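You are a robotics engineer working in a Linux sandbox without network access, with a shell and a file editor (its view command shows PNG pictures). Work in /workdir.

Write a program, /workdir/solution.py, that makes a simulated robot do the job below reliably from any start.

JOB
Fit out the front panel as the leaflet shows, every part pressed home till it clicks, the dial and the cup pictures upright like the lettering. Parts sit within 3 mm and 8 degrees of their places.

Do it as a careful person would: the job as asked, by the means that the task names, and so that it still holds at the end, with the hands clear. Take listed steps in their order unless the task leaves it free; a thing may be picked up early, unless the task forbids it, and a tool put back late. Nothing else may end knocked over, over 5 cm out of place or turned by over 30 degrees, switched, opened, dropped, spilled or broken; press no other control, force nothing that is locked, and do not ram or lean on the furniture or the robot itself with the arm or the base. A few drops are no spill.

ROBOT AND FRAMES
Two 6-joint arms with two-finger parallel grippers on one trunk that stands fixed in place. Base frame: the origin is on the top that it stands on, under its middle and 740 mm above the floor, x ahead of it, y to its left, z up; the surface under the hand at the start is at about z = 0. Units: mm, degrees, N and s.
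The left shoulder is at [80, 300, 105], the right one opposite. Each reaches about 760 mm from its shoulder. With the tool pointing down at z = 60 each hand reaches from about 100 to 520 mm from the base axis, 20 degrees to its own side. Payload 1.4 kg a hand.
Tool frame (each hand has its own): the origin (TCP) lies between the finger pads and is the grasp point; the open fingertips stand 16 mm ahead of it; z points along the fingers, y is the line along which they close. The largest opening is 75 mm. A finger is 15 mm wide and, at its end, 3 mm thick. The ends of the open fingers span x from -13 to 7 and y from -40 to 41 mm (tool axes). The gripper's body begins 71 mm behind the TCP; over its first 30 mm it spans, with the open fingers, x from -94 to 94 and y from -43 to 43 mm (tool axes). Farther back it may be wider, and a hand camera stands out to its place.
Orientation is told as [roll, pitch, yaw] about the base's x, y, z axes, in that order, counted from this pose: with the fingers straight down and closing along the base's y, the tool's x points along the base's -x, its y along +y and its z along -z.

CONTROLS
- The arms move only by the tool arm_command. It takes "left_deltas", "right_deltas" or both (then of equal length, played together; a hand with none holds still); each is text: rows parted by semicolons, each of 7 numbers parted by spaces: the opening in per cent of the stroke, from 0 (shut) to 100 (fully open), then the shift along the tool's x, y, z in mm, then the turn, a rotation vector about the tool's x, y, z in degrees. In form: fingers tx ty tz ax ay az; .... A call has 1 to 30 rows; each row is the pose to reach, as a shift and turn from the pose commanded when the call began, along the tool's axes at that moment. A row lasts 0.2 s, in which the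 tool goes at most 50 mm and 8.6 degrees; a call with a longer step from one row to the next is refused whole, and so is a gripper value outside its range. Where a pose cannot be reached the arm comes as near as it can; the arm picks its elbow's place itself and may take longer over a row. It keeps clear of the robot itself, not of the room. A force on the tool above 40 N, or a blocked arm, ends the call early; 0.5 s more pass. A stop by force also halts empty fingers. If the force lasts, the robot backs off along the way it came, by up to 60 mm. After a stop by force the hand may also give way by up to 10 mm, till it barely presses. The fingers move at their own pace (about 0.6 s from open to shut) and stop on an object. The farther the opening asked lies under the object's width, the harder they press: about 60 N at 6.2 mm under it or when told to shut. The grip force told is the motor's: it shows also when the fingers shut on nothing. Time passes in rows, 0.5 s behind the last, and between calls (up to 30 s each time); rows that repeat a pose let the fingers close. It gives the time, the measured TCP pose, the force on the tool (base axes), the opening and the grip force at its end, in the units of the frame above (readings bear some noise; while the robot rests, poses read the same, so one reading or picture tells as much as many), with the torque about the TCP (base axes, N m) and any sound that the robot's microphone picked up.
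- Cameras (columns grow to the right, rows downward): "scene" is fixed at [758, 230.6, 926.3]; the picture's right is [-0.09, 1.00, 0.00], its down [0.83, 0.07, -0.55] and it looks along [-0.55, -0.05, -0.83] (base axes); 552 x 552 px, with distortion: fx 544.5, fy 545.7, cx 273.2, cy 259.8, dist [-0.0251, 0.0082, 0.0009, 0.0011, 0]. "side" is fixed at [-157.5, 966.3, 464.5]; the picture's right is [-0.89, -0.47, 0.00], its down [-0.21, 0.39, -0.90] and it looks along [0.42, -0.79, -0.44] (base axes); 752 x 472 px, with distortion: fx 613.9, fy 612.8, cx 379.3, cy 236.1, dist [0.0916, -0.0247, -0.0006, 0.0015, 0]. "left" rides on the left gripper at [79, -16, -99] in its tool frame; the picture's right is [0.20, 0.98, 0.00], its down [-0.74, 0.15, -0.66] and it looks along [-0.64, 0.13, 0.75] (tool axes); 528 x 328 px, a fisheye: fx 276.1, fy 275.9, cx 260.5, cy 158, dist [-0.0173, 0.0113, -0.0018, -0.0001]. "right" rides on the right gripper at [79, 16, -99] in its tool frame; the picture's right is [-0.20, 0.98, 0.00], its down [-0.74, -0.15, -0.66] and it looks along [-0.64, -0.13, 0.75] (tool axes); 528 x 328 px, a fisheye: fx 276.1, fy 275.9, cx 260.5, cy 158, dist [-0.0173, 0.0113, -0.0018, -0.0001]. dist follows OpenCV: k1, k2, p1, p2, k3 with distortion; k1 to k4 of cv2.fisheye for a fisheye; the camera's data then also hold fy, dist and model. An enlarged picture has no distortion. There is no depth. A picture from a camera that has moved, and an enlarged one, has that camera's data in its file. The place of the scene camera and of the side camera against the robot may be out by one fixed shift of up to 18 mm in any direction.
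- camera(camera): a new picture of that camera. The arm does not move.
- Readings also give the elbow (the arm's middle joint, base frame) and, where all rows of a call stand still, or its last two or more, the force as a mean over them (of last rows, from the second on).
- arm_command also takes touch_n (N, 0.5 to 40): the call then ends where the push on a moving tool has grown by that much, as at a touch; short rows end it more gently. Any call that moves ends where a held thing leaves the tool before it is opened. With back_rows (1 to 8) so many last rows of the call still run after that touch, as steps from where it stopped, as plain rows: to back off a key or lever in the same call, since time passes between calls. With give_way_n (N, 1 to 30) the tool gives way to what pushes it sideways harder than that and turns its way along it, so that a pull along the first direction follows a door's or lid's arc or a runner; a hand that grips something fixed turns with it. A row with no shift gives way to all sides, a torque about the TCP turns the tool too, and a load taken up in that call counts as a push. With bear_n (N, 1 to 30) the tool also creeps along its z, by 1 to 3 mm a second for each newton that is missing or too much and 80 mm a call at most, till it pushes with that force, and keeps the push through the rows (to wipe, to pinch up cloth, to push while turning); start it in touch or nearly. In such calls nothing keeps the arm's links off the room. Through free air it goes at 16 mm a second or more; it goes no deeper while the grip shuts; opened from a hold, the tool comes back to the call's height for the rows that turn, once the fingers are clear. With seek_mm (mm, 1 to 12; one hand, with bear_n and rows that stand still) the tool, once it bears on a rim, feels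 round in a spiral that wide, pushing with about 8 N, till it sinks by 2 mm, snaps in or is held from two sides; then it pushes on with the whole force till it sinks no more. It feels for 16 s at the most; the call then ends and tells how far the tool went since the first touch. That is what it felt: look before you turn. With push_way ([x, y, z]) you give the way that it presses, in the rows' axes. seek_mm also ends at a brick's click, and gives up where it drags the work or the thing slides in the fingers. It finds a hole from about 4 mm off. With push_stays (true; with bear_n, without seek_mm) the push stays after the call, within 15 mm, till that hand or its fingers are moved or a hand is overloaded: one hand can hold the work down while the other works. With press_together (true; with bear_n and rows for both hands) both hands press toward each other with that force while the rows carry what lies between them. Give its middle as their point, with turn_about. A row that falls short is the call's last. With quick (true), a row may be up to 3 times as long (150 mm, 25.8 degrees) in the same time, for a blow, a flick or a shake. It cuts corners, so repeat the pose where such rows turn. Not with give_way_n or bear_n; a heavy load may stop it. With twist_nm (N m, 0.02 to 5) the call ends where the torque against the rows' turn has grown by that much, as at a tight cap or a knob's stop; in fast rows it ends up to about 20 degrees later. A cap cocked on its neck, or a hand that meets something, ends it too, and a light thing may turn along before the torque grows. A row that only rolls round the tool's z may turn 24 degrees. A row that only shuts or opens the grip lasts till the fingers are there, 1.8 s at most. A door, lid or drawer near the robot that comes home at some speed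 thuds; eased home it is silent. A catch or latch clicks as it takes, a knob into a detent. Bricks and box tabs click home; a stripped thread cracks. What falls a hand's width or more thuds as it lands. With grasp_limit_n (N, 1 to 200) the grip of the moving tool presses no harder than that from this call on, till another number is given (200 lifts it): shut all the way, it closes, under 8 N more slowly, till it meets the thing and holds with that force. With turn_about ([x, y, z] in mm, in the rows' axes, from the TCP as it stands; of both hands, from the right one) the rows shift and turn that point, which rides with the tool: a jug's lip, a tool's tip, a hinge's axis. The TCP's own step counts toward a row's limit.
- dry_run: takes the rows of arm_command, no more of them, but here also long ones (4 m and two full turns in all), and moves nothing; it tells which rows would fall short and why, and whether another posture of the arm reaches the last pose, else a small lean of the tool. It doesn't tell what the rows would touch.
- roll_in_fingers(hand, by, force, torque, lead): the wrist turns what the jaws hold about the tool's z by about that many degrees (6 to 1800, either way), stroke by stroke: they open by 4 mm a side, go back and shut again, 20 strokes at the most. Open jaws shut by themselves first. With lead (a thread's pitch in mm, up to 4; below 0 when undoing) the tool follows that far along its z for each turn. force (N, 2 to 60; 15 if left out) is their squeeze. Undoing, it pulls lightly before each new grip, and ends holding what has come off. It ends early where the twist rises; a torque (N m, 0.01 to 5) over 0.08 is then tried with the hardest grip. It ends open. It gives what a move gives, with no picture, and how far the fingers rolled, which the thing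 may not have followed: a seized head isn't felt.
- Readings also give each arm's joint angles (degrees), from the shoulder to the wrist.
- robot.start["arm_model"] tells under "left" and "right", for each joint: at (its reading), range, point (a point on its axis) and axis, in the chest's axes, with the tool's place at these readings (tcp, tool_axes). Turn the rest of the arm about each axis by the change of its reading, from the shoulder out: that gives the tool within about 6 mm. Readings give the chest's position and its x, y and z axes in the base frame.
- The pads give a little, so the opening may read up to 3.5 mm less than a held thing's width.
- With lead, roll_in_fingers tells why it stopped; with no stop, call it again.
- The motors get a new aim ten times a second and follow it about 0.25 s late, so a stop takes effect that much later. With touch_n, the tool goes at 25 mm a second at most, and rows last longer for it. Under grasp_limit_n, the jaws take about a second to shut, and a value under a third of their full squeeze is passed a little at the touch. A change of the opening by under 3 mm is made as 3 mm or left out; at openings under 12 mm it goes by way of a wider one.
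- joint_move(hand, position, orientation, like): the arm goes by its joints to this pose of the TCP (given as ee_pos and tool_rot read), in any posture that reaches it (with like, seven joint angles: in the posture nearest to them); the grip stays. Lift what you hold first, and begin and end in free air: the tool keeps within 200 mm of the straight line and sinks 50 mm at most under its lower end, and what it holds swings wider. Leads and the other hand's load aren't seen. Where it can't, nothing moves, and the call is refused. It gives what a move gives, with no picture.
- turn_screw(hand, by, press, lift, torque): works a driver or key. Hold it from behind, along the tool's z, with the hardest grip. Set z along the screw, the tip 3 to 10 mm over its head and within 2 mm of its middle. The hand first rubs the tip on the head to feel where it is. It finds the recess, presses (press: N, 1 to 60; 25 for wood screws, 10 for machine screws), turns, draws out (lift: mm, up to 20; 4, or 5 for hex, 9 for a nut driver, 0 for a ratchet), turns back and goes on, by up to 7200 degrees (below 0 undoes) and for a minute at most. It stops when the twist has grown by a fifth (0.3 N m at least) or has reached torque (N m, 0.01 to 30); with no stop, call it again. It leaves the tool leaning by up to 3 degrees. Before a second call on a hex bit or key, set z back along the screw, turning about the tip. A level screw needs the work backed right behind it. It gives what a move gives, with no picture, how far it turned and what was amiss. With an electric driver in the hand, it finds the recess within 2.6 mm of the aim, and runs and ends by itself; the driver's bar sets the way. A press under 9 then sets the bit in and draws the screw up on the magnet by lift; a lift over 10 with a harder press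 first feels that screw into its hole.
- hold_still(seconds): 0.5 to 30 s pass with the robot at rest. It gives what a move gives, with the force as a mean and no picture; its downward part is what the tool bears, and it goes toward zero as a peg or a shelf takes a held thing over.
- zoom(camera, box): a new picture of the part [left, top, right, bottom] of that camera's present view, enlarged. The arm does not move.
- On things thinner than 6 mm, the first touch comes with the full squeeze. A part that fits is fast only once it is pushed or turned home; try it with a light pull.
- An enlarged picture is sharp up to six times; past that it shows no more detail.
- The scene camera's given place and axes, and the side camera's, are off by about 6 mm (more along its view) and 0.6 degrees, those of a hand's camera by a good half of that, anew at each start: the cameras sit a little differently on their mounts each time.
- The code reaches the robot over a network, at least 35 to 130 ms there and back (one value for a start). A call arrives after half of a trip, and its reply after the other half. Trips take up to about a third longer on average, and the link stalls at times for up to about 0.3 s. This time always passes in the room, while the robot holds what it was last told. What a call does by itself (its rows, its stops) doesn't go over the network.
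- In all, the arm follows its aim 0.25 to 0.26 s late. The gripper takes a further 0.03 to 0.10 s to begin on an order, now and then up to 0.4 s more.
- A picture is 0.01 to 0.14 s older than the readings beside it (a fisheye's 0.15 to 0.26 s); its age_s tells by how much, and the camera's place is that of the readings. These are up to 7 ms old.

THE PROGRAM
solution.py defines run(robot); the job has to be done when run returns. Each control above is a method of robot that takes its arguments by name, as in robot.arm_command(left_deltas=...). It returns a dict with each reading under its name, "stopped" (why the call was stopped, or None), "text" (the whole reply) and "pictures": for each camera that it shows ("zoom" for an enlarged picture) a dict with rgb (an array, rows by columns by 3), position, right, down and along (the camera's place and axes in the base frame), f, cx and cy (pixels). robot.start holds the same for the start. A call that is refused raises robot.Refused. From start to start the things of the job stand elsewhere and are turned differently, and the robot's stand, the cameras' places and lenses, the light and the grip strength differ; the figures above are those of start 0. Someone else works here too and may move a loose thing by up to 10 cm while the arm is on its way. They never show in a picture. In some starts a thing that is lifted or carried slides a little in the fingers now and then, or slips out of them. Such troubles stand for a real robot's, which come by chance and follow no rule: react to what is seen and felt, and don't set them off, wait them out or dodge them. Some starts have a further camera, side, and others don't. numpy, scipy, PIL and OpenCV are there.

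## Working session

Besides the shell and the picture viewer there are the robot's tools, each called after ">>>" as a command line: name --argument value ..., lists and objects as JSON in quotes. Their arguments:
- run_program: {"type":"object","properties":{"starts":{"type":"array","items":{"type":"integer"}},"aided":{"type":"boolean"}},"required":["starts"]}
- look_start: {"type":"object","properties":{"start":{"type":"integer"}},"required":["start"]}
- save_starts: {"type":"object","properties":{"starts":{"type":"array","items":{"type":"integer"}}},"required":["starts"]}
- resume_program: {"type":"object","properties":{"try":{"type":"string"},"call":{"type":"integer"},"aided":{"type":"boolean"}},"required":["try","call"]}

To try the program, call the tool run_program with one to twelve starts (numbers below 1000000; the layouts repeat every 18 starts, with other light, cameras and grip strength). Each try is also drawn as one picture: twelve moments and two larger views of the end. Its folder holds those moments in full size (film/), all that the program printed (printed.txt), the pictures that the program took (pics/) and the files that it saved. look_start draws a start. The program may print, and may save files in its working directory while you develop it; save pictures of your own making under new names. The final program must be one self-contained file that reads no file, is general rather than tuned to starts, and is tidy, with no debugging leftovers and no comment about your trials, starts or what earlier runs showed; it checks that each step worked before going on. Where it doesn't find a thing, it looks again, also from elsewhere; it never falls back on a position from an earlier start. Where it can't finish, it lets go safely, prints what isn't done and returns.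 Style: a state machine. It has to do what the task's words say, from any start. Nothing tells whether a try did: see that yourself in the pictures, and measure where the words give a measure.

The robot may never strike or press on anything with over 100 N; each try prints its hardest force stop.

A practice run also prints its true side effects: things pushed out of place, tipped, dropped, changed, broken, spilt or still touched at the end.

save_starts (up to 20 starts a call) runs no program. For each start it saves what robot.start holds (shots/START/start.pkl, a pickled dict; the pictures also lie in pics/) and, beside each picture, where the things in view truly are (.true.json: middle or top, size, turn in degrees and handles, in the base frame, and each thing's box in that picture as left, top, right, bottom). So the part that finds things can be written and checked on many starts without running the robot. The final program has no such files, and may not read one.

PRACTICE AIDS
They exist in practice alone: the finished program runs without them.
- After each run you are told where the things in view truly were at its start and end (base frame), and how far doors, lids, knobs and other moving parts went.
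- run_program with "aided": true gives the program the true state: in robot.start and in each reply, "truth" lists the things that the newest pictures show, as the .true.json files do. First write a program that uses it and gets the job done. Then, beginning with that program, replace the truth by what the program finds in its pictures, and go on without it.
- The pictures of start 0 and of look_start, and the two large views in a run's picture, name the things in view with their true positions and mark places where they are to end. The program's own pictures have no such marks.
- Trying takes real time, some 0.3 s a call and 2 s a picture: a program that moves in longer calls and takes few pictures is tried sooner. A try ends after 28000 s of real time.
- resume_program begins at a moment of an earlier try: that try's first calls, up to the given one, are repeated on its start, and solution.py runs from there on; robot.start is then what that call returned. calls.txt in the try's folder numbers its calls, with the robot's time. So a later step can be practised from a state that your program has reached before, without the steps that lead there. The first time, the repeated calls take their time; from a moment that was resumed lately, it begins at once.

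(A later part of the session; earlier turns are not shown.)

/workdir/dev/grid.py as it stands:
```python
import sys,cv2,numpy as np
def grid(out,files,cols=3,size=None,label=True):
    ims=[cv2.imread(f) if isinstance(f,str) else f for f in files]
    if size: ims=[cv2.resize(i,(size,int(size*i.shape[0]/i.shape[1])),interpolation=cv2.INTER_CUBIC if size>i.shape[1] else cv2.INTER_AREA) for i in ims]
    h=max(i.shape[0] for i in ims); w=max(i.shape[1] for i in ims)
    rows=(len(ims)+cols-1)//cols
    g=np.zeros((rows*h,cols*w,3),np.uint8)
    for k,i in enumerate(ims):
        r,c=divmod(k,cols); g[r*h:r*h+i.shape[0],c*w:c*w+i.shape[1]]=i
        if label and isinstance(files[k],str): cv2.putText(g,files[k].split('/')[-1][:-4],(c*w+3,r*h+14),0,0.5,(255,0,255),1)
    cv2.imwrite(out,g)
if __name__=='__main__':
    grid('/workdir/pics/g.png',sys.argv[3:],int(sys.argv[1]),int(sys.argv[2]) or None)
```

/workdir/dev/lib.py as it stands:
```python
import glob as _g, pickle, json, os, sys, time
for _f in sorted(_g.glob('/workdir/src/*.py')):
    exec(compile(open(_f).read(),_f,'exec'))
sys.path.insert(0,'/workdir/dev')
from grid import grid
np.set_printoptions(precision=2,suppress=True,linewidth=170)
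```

View /workdir/pics/g.png

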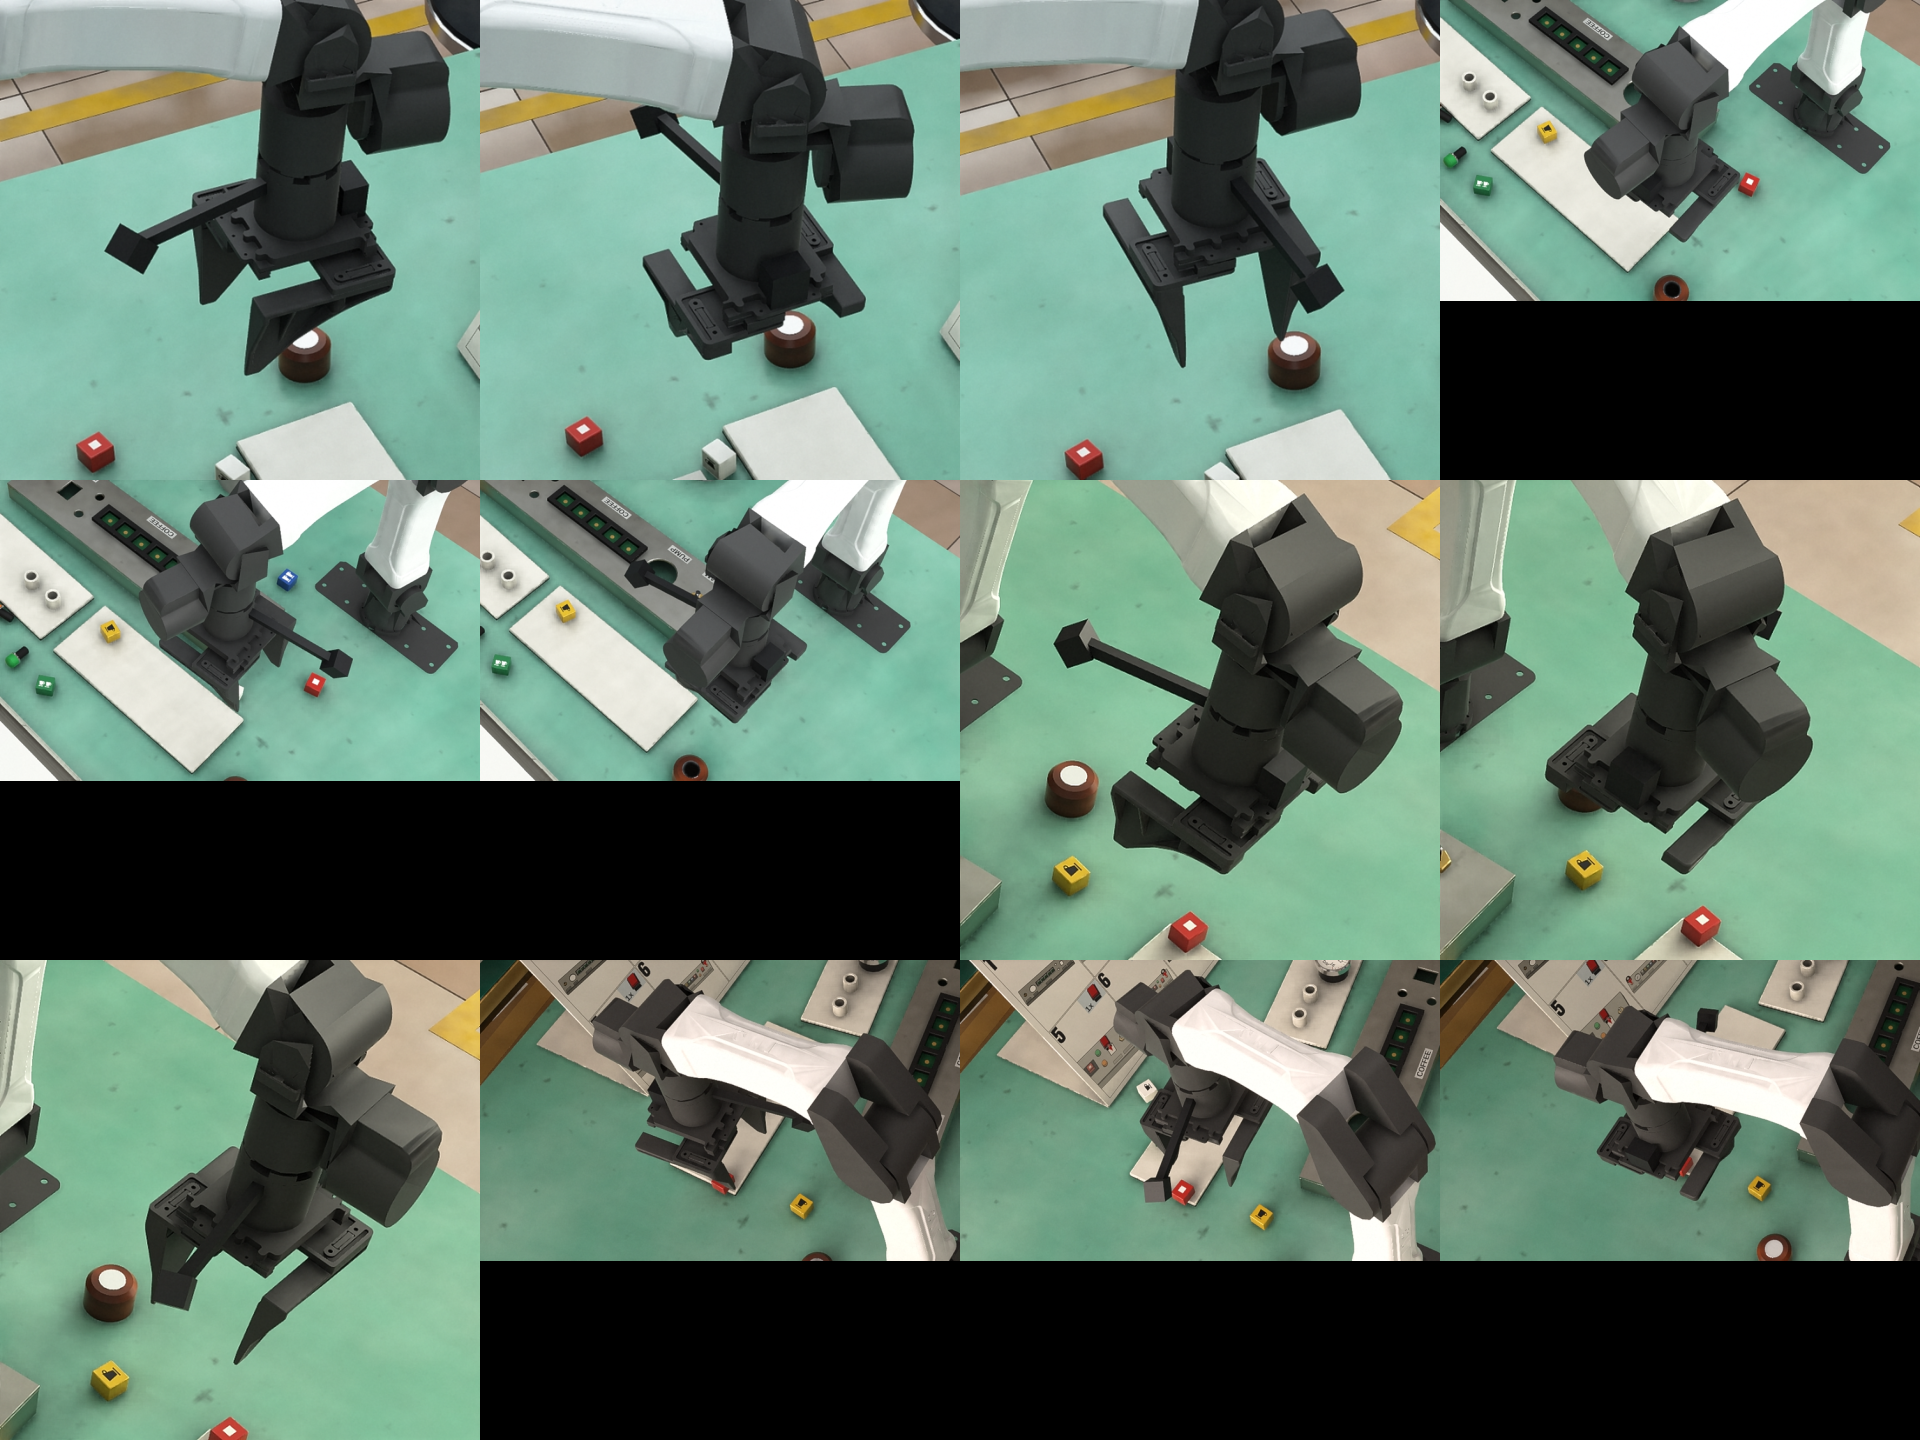

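View /workdir/pics/g1.png

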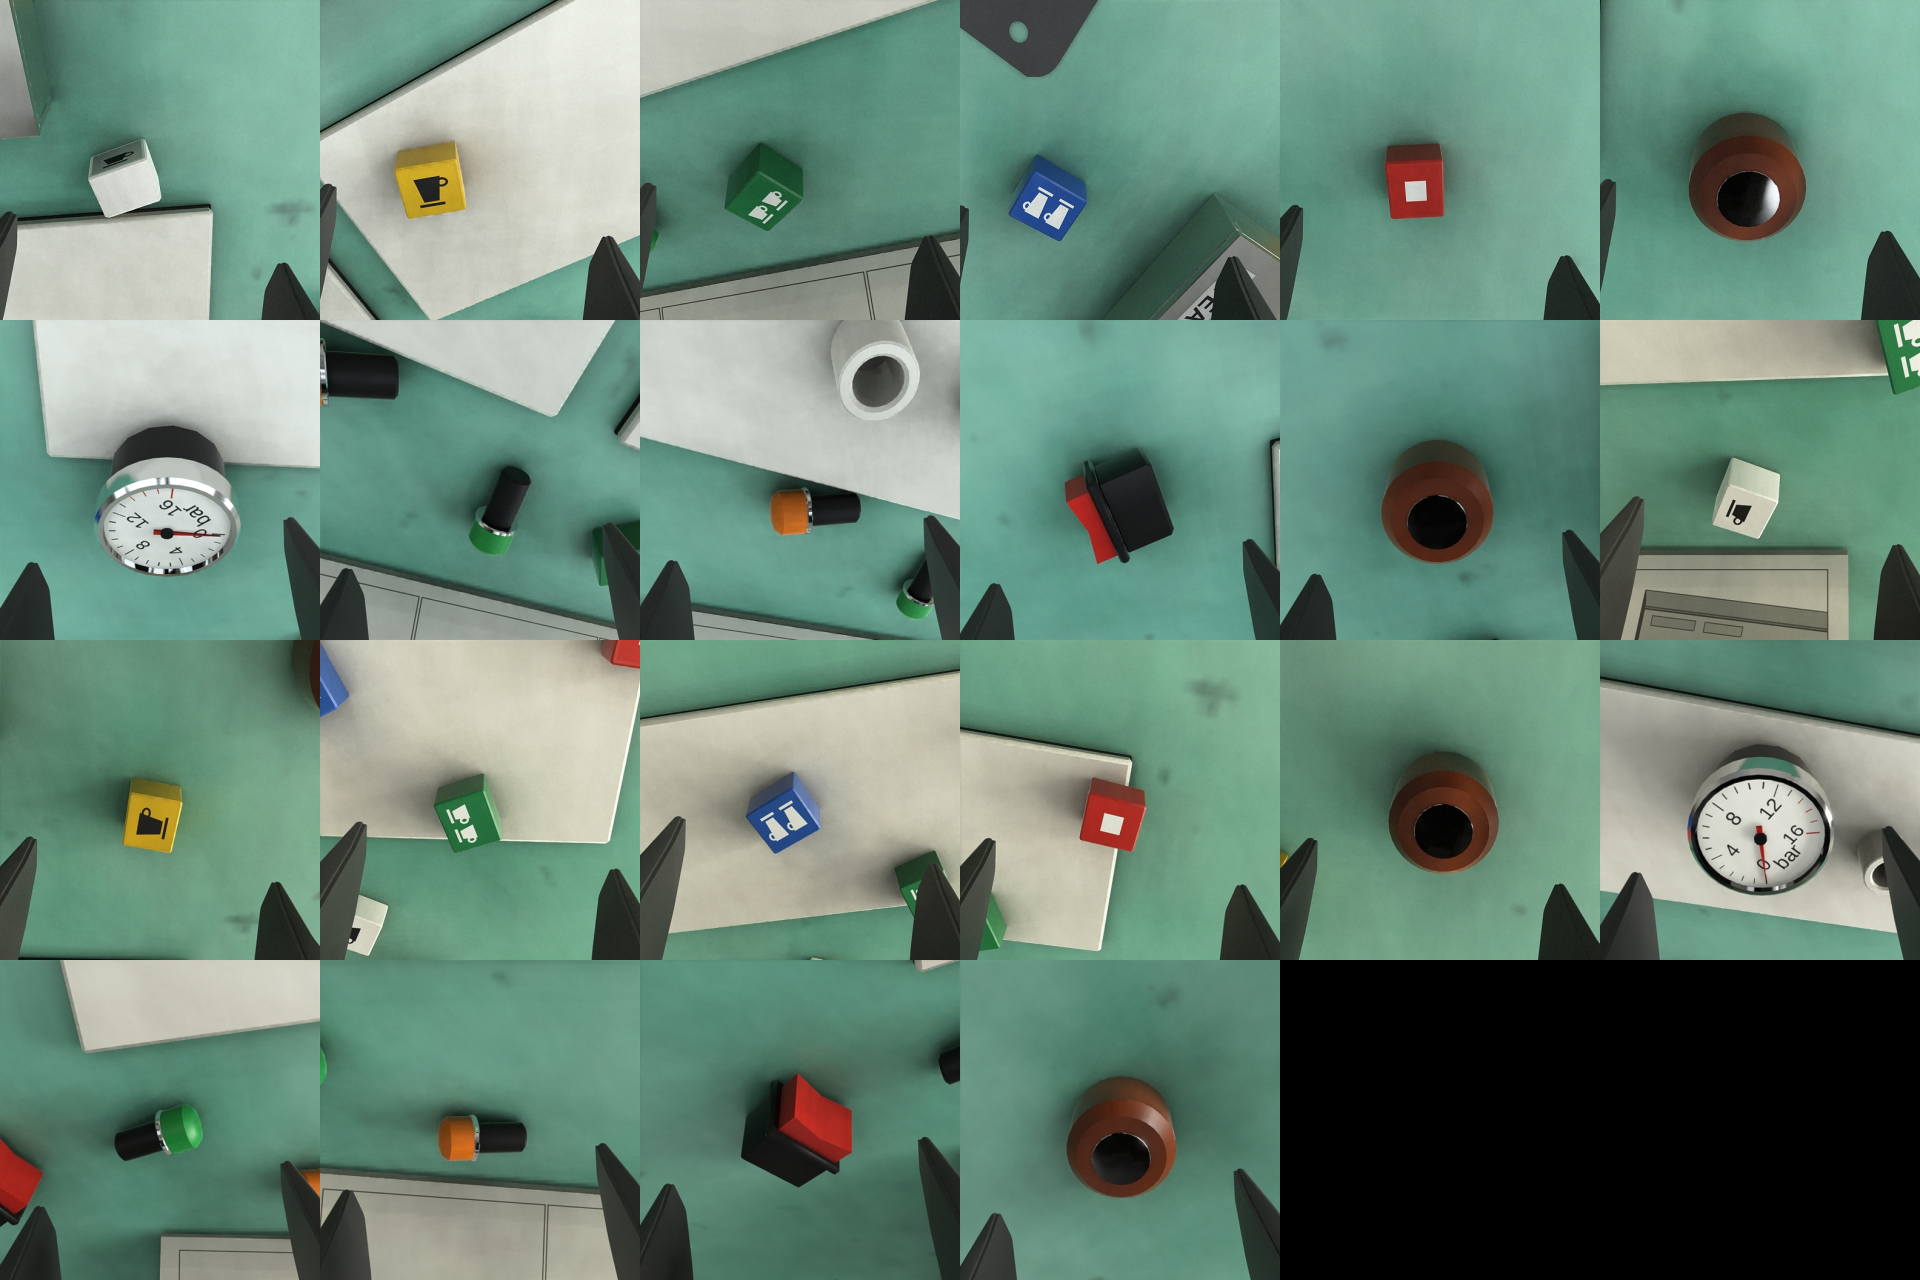

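View /workdir/pics/g2.png

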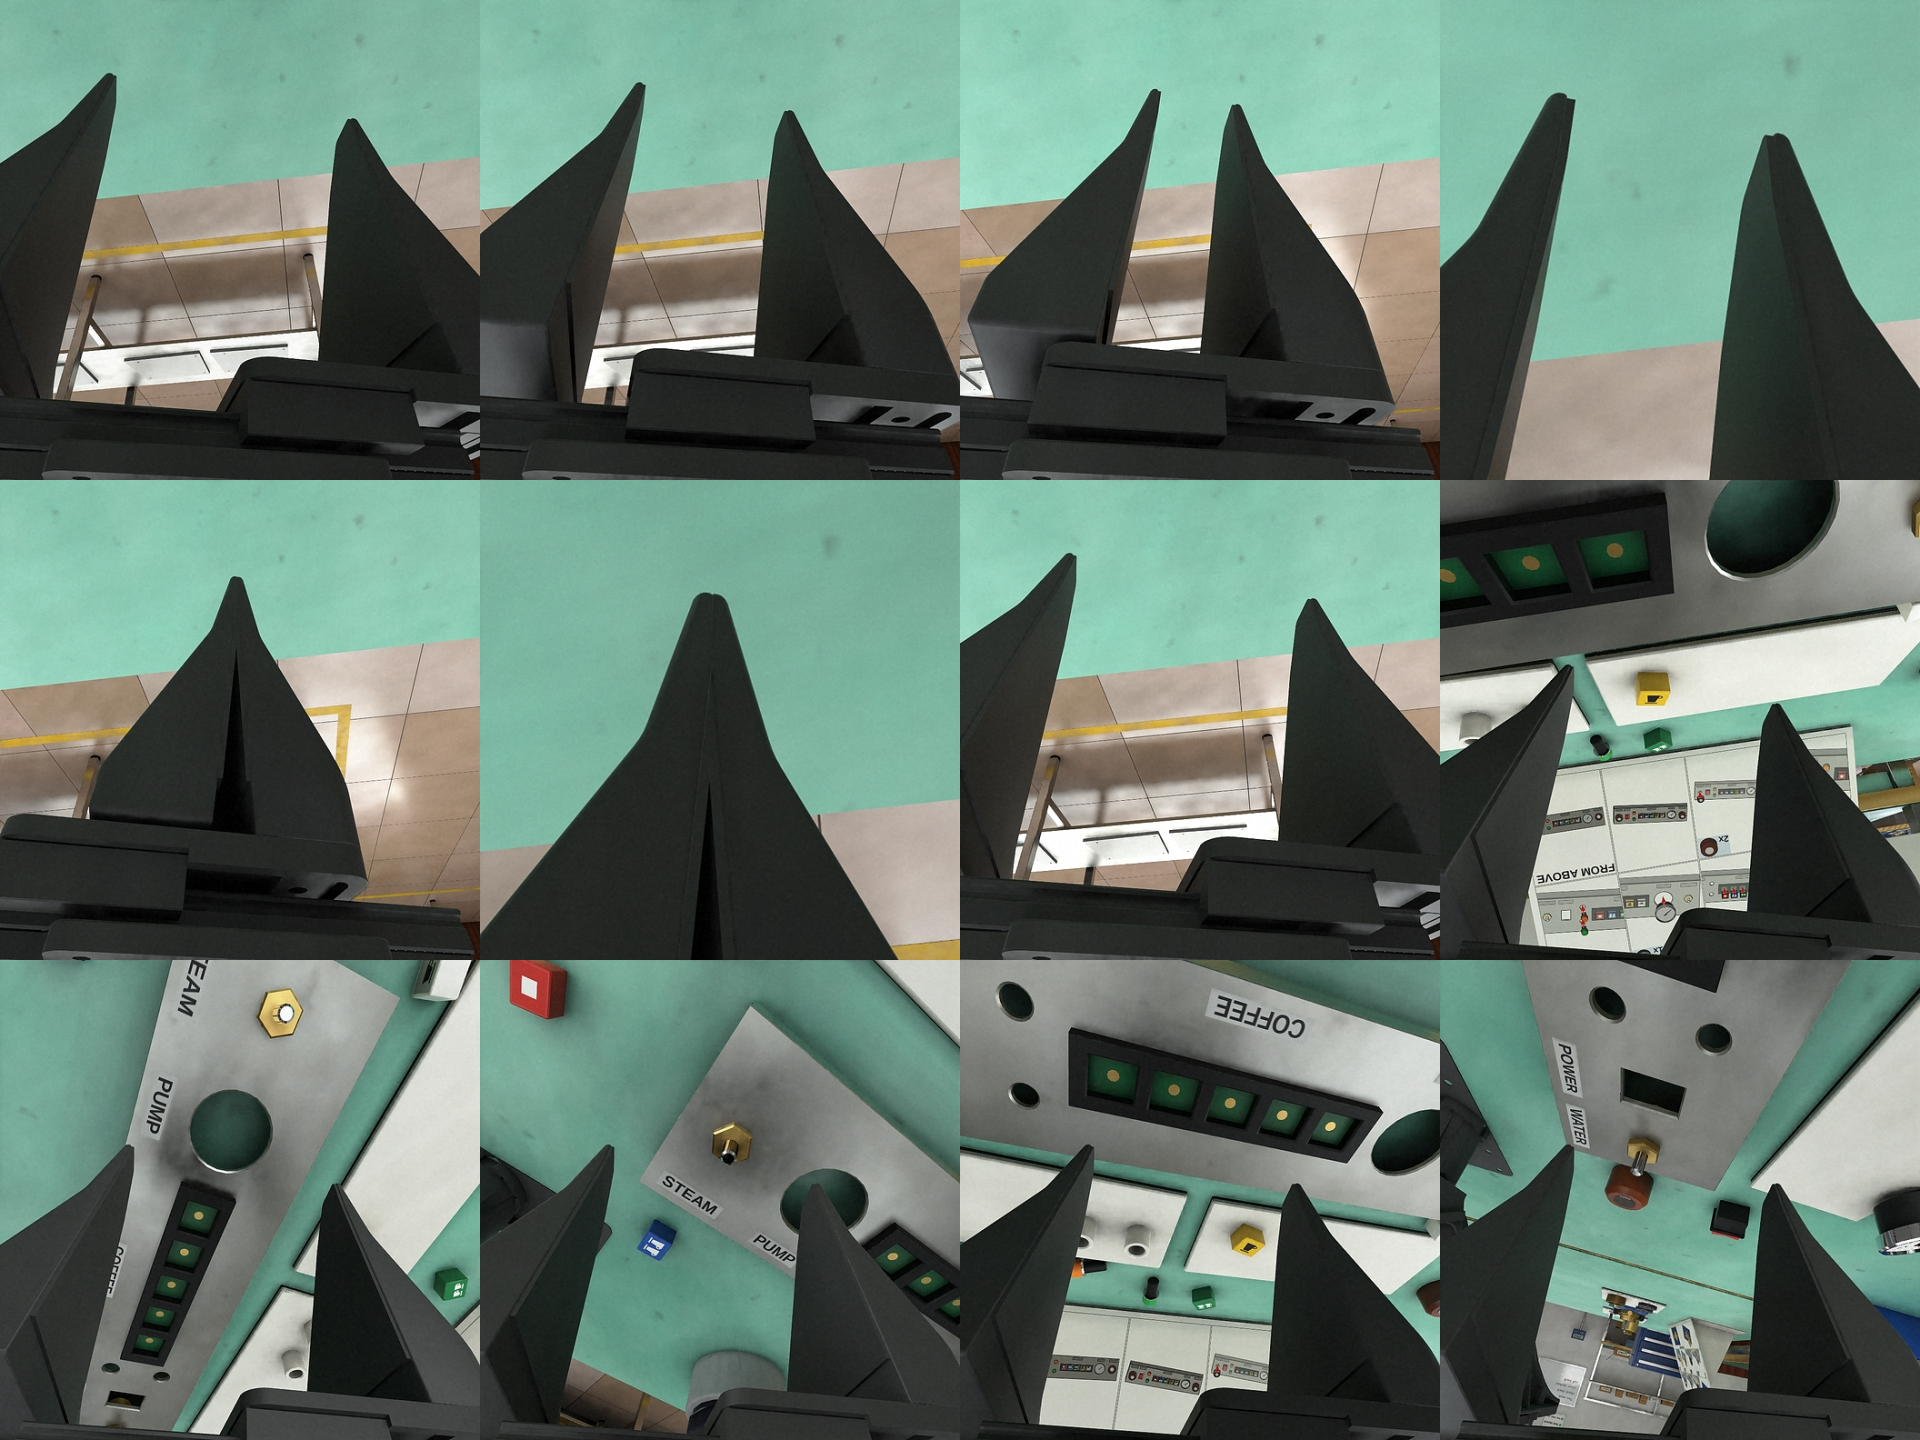

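```bash
cd /workdir; cat > /tmp/t.py <<'E'
exec(open('/workdir/dev/lib.py').read())
def tab(rgb):
    x=rgb.reshape(-1,3).astype(float)+1; m=(x[:,1]>1.15*x[:,0])&(x[:,1]>x[:,2]*0.97)&(x[:,1]>60)
    x=x[m]; return np.array([np.median(x[:,1]),np.median(x[:,0]/x[:,1]),np.median(x[:,2]/x[:,1]),*np.percentile(x[:,0]/x[:,1],[10,90]),m.mean()])
for i in range(0,18,2):
    d=pickle.load(open(f'shots/{i}/start.pkl','rb'))
    print(i,*[tab(p['rgb']) for c,p in d['pictures'].items()])
D=[pickle.load(open(f'/workdir/runs/007_start{s}/data.pkl','rb'))['out'] for s in (10,14)]
for d in D:
  print(*[(o['h'][0],tab(o['pic']['rgb'])[:3]) for o in d if 'truth' in o])
E
python3 /tmp/t.py
```

```text
0 [152.     0.69   0.88   0.65   0.73   0.46] [165.     0.71   0.88   0.66   0.74   0.6 ] [157.     0.78   0.85   0.73   0.83   0.32] [151.     0.71   0.88   0.67   0.74   0.44]
2 [143.     0.7    0.88   0.66   0.74   0.52] [166.     0.68   0.89   0.63   0.72   0.56] [190.     0.68   0.9    0.63   0.73   0.36] [162.     0.69   0.88   0.63   0.74   0.31]
4 [160.     0.68   0.89   0.64   0.72   0.44] [159.     0.69   0.89   0.64   0.72   0.55] [182.     0.72   0.89   0.66   0.75   0.39] [199.     0.71   0.88   0.67   0.75   0.43]
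6 [150.     0.69   0.86   0.65   0.73   0.43] [146.     0.6    0.94   0.56   0.66   0.64] [149.     0.64   0.92   0.6    0.69   0.33] [149.     0.71   0.87   0.66   0.76   0.31]
8 [150.     0.69   0.86   0.65   0.72   0.47] [109.     0.71   0.8    0.67   0.78   0.26] [159.     0.69   0.85   0.64   0.73   0.45] [127.     0.69   0.85   0.64   0.82   0.39]
10 [140.     0.67   0.9    0.62   0.72   0.45] [146.     0.65   0.9    0.6    0.68   0.55] [142.     0.68   0.89   0.62   0.73   0.46] [151.     0.66   0.88   0.63   0.7    0.34]
12 [135.     0.65   0.88   0.62   0.69   0.47] [140.     0.65   0.88   0.61   0.7    0.5 ] [153.     0.66   0.88   0.62   0.74   0.47] [135.     0.65   0.9    0.61   0.73   0.39]
14 [131.     0.68   0.81   0.64   0.72   0.45] [135.     0.66   0.86   0.62   0.7    0.53] [147.     0.69   0.83   0.63   0.78   0.46] [138.     0.72   0.83   0.67   0.76   0.37]
16 [152.     0.72   0.85   0.67   0.77   0.43] [149.     0.68   0.87   0.63   0.72   0.49] [188.     0.74   0.86   0.69   0.8    0.39] [177.     0.7    0.84   0.67   0.74   0.41]
('l', array([166.  ,   0.7 ,   0.89])) ('l', array([156.  ,   0.67,   0.89])) ('l', array([135.  ,   0.65,   0.88])) ('l', array([150.  ,   0.67,   0.89])) ('l', array([162.  ,   0.71,   0.89])) ('l', array([161.  ,   0.68,   0.89])) ('r', array([160.  ,   0.64,   0.9 ])) ('r', array([141.  ,   0.65,   0.89])) ('r', array([155.  ,   0.65,   0.9 ])) ('r', array([162.  ,   0.65,   0.9 ])) ('r', array([142.  ,   0.64,   0.9 ]))
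('l', array([143.  ,   0.66,   0.82])) ('l', array([146.  ,   0.69,   0.83])) ('l', array([153.  ,   0.66,   0.82])) ('l', array([146.  ,   0.66,   0.83])) ('l', array([165.  ,   0.69,   0.83])) ('l', array([152.  ,   0.71,   0.84])) ('r', array([139.  ,   0.67,   0.86])) ('r', array([128.  ,   0.64,   0.85])) ('r', array([147.  ,   0.66,   0.86])) ('r', array([128.  ,   0.64,   0.85])) ('r', array([137.  ,   0.67,   0.87]))
```

```bash
cd /workdir; cat > /tmp/t.py <<'E'
exec(open('/workdir/dev/lib.py').read())
def bal(rgb):
    x=rgb.reshape(-1,3).astype(float)+1; m=(x[:,1]>1.15*x[:,0])&(x[:,1]>x[:,2]*0.97)&(x[:,1]>60)&(x[:,0]>.5*x[:,1])
    return rgb*(np.array([102,150,132])/np.median(x[m],0))
def feat(x): 
    L=np.log(x+12); return np.stack([L[...,0]-L[...,1],L[...,2]-L[...,1],np.log(x.max(-1)+12)],-1)
print('table',feat(np.array([102,150,132.])))
D=[pickle.load(open(f'/workdir/runs/007_start{s}/data.pkl','rb'))['out'] for s in (10,14)]
for o in D[0]+D[1]:
    if 'truth' not in o: continue
    x=bal(o['pic']['rgb'])[170:420,130:400]; f=feat(x).reshape(-1,3).astype(np.float32)
    f=f[np.abs(f[:,:2]-[-.35,-.12]).max(1)>0.13]
    _,l,c=cv2.kmeans(f,4,None,(3,20,.01),2,cv2.KMEANS_PP_CENTERS)
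    if o is D[0][-1] or True: print(o['name'][:12].ljust(12),*[(str(c[k])+'%2d%%'%(100*(l==k).mean())) for k in np.argsort(-c[:,2])])
E
python3 /tmp/t.py
```

```text
table [-0.35 -0.12  5.09]
white button [-0.03 -0.05  5.31]75% [-0.08 -0.08  4.99] 7% [-0.18 -0.12  4.56]13% [-0.14 -0.1   3.35] 3%
yellow butto [-0.   -0.08  5.33]83% [ 0.18 -1.23  5.3 ] 9% [ 0.14 -0.72  5.02] 5% [ 0.02 -0.17  3.8 ] 2%
green button [-0.02 -0.05  5.44] 8% [-0.36 -0.23  4.68] 7% [-0.87 -0.47  4.65]55% [-0.7  -0.37  4.42]27%
blue button  [-0.03 -0.01  5.46]17% [-0.29  0.32  5.1 ] 6% [-0.55  0.58  5.01]40% [-0.58  0.42  4.77]34%
red button c [-0.03 -0.04  5.32] 9% [ 1.04 -0.11  4.96]62% [ 0.02 -0.12  4.68] 6% [ 0.4  -0.16  4.34]20%
walnut knob  [-0.02 -0.03  5.11] 5% [ 0.48 -0.24  4.44]50% [ 0.04 -0.18  4.2 ]27% [ 0.02 -0.04  3.1 ]16%
panel gauge  [ 0.03 -0.04  5.34]58% [ 0.03 -0.05  4.97]20% [ 0.04 -0.05  4.41] 6% [-0.   -0.03  3.87]15%
green pilot  [-0.15 -0.12  5.14] 6% [-0.89 -0.6   4.88]31% [-0.04 -0.03  4.11]18% [-0.05 -0.02  3.49]43%
orange pilot [ 0.01 -0.06  5.33]75% [ 0.58 -0.81  5.08]11% [-0.02 -0.06  3.92] 7% [-0.03 -0.05  3.34] 5%
mains rocker [ 1.3  -0.09  5.11]19% [ 0.49 -0.13  4.61] 9% [-0.   -0.    3.84]25% [-0.   -0.    3.58]45%
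walnut knob  [ 0.08 -0.19  4.72] 7% [ 0.58 -0.32  4.56]54% [ 0.02 -0.21  4.24]16% [ 0.03 -0.03  2.92]21%
white button [ 0.04 -0.03  5.46]37% [ 0.03 -0.05  5.16]45% [-0.03 -0.11  4.49]14% [ 0.04 -0.07  3.71] 3%
yellow butto [ 0.19 -1.25  5.31]52% [-0.1  -0.45  5.05]12% [ 0.06 -0.87  4.72]22% [ 0.   -0.17  3.85]12%
green button [ 0.02 -0.05  5.34]57% [ 0.01 -0.05  5.04]25% [-0.84 -0.46  4.76]13% [-0.22 -0.21  4.54] 3%
blue button  [ 0.03 -0.03  5.33]60% [ 0.03 -0.03  5.11]27% [-0.48  0.57  5.03] 7% [-0.07  0.16  4.68] 4%
red button c [ 0.01 -0.04  5.2 ]61% [ 1.14 -0.12  5.08]16% [ 0.61 -0.12  4.75] 6% [ 0.01 -0.06  4.7 ]14%
walnut knob  [ 0.49 -0.33  4.59]35% [-0.08 -0.19  4.27]18% [ 0.41 -0.27  4.14]23% [ 0.01 -0.05  2.91]22%
panel gauge  [ 0.02 -0.04  5.44]54% [ 0.03 -0.05  5.  ]31% [ 0.   -0.06  4.2 ] 9% [ 0.   -0.06  3.17] 5%
green pilot  [-0.71 -0.49  5.31]17% [-0.16 -0.09  5.  ] 8% [-0.99 -0.66  4.88]37% [-0.02 -0.03  3.55]37%
orange pilot [ 0.59 -0.89  5.15]15% [ 0.03 -0.07  5.08]55% [-0.03 -0.14  4.43]15% [-0.03 -0.03  3.69]13%
mains rocker [ 1.24 -0.13  5.31]42% [-0.11 -0.11  4.64] 7% [ 0.82 -0.14  4.54] 9% [ 0.03 -0.03  3.62]39%
walnut knob  [ 0.34 -0.23  5.07]14% [ 0.55 -0.31  4.61]45% [ 0.12 -0.19  4.3 ]22% [ 0.02 -0.03  3.31]17%
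```

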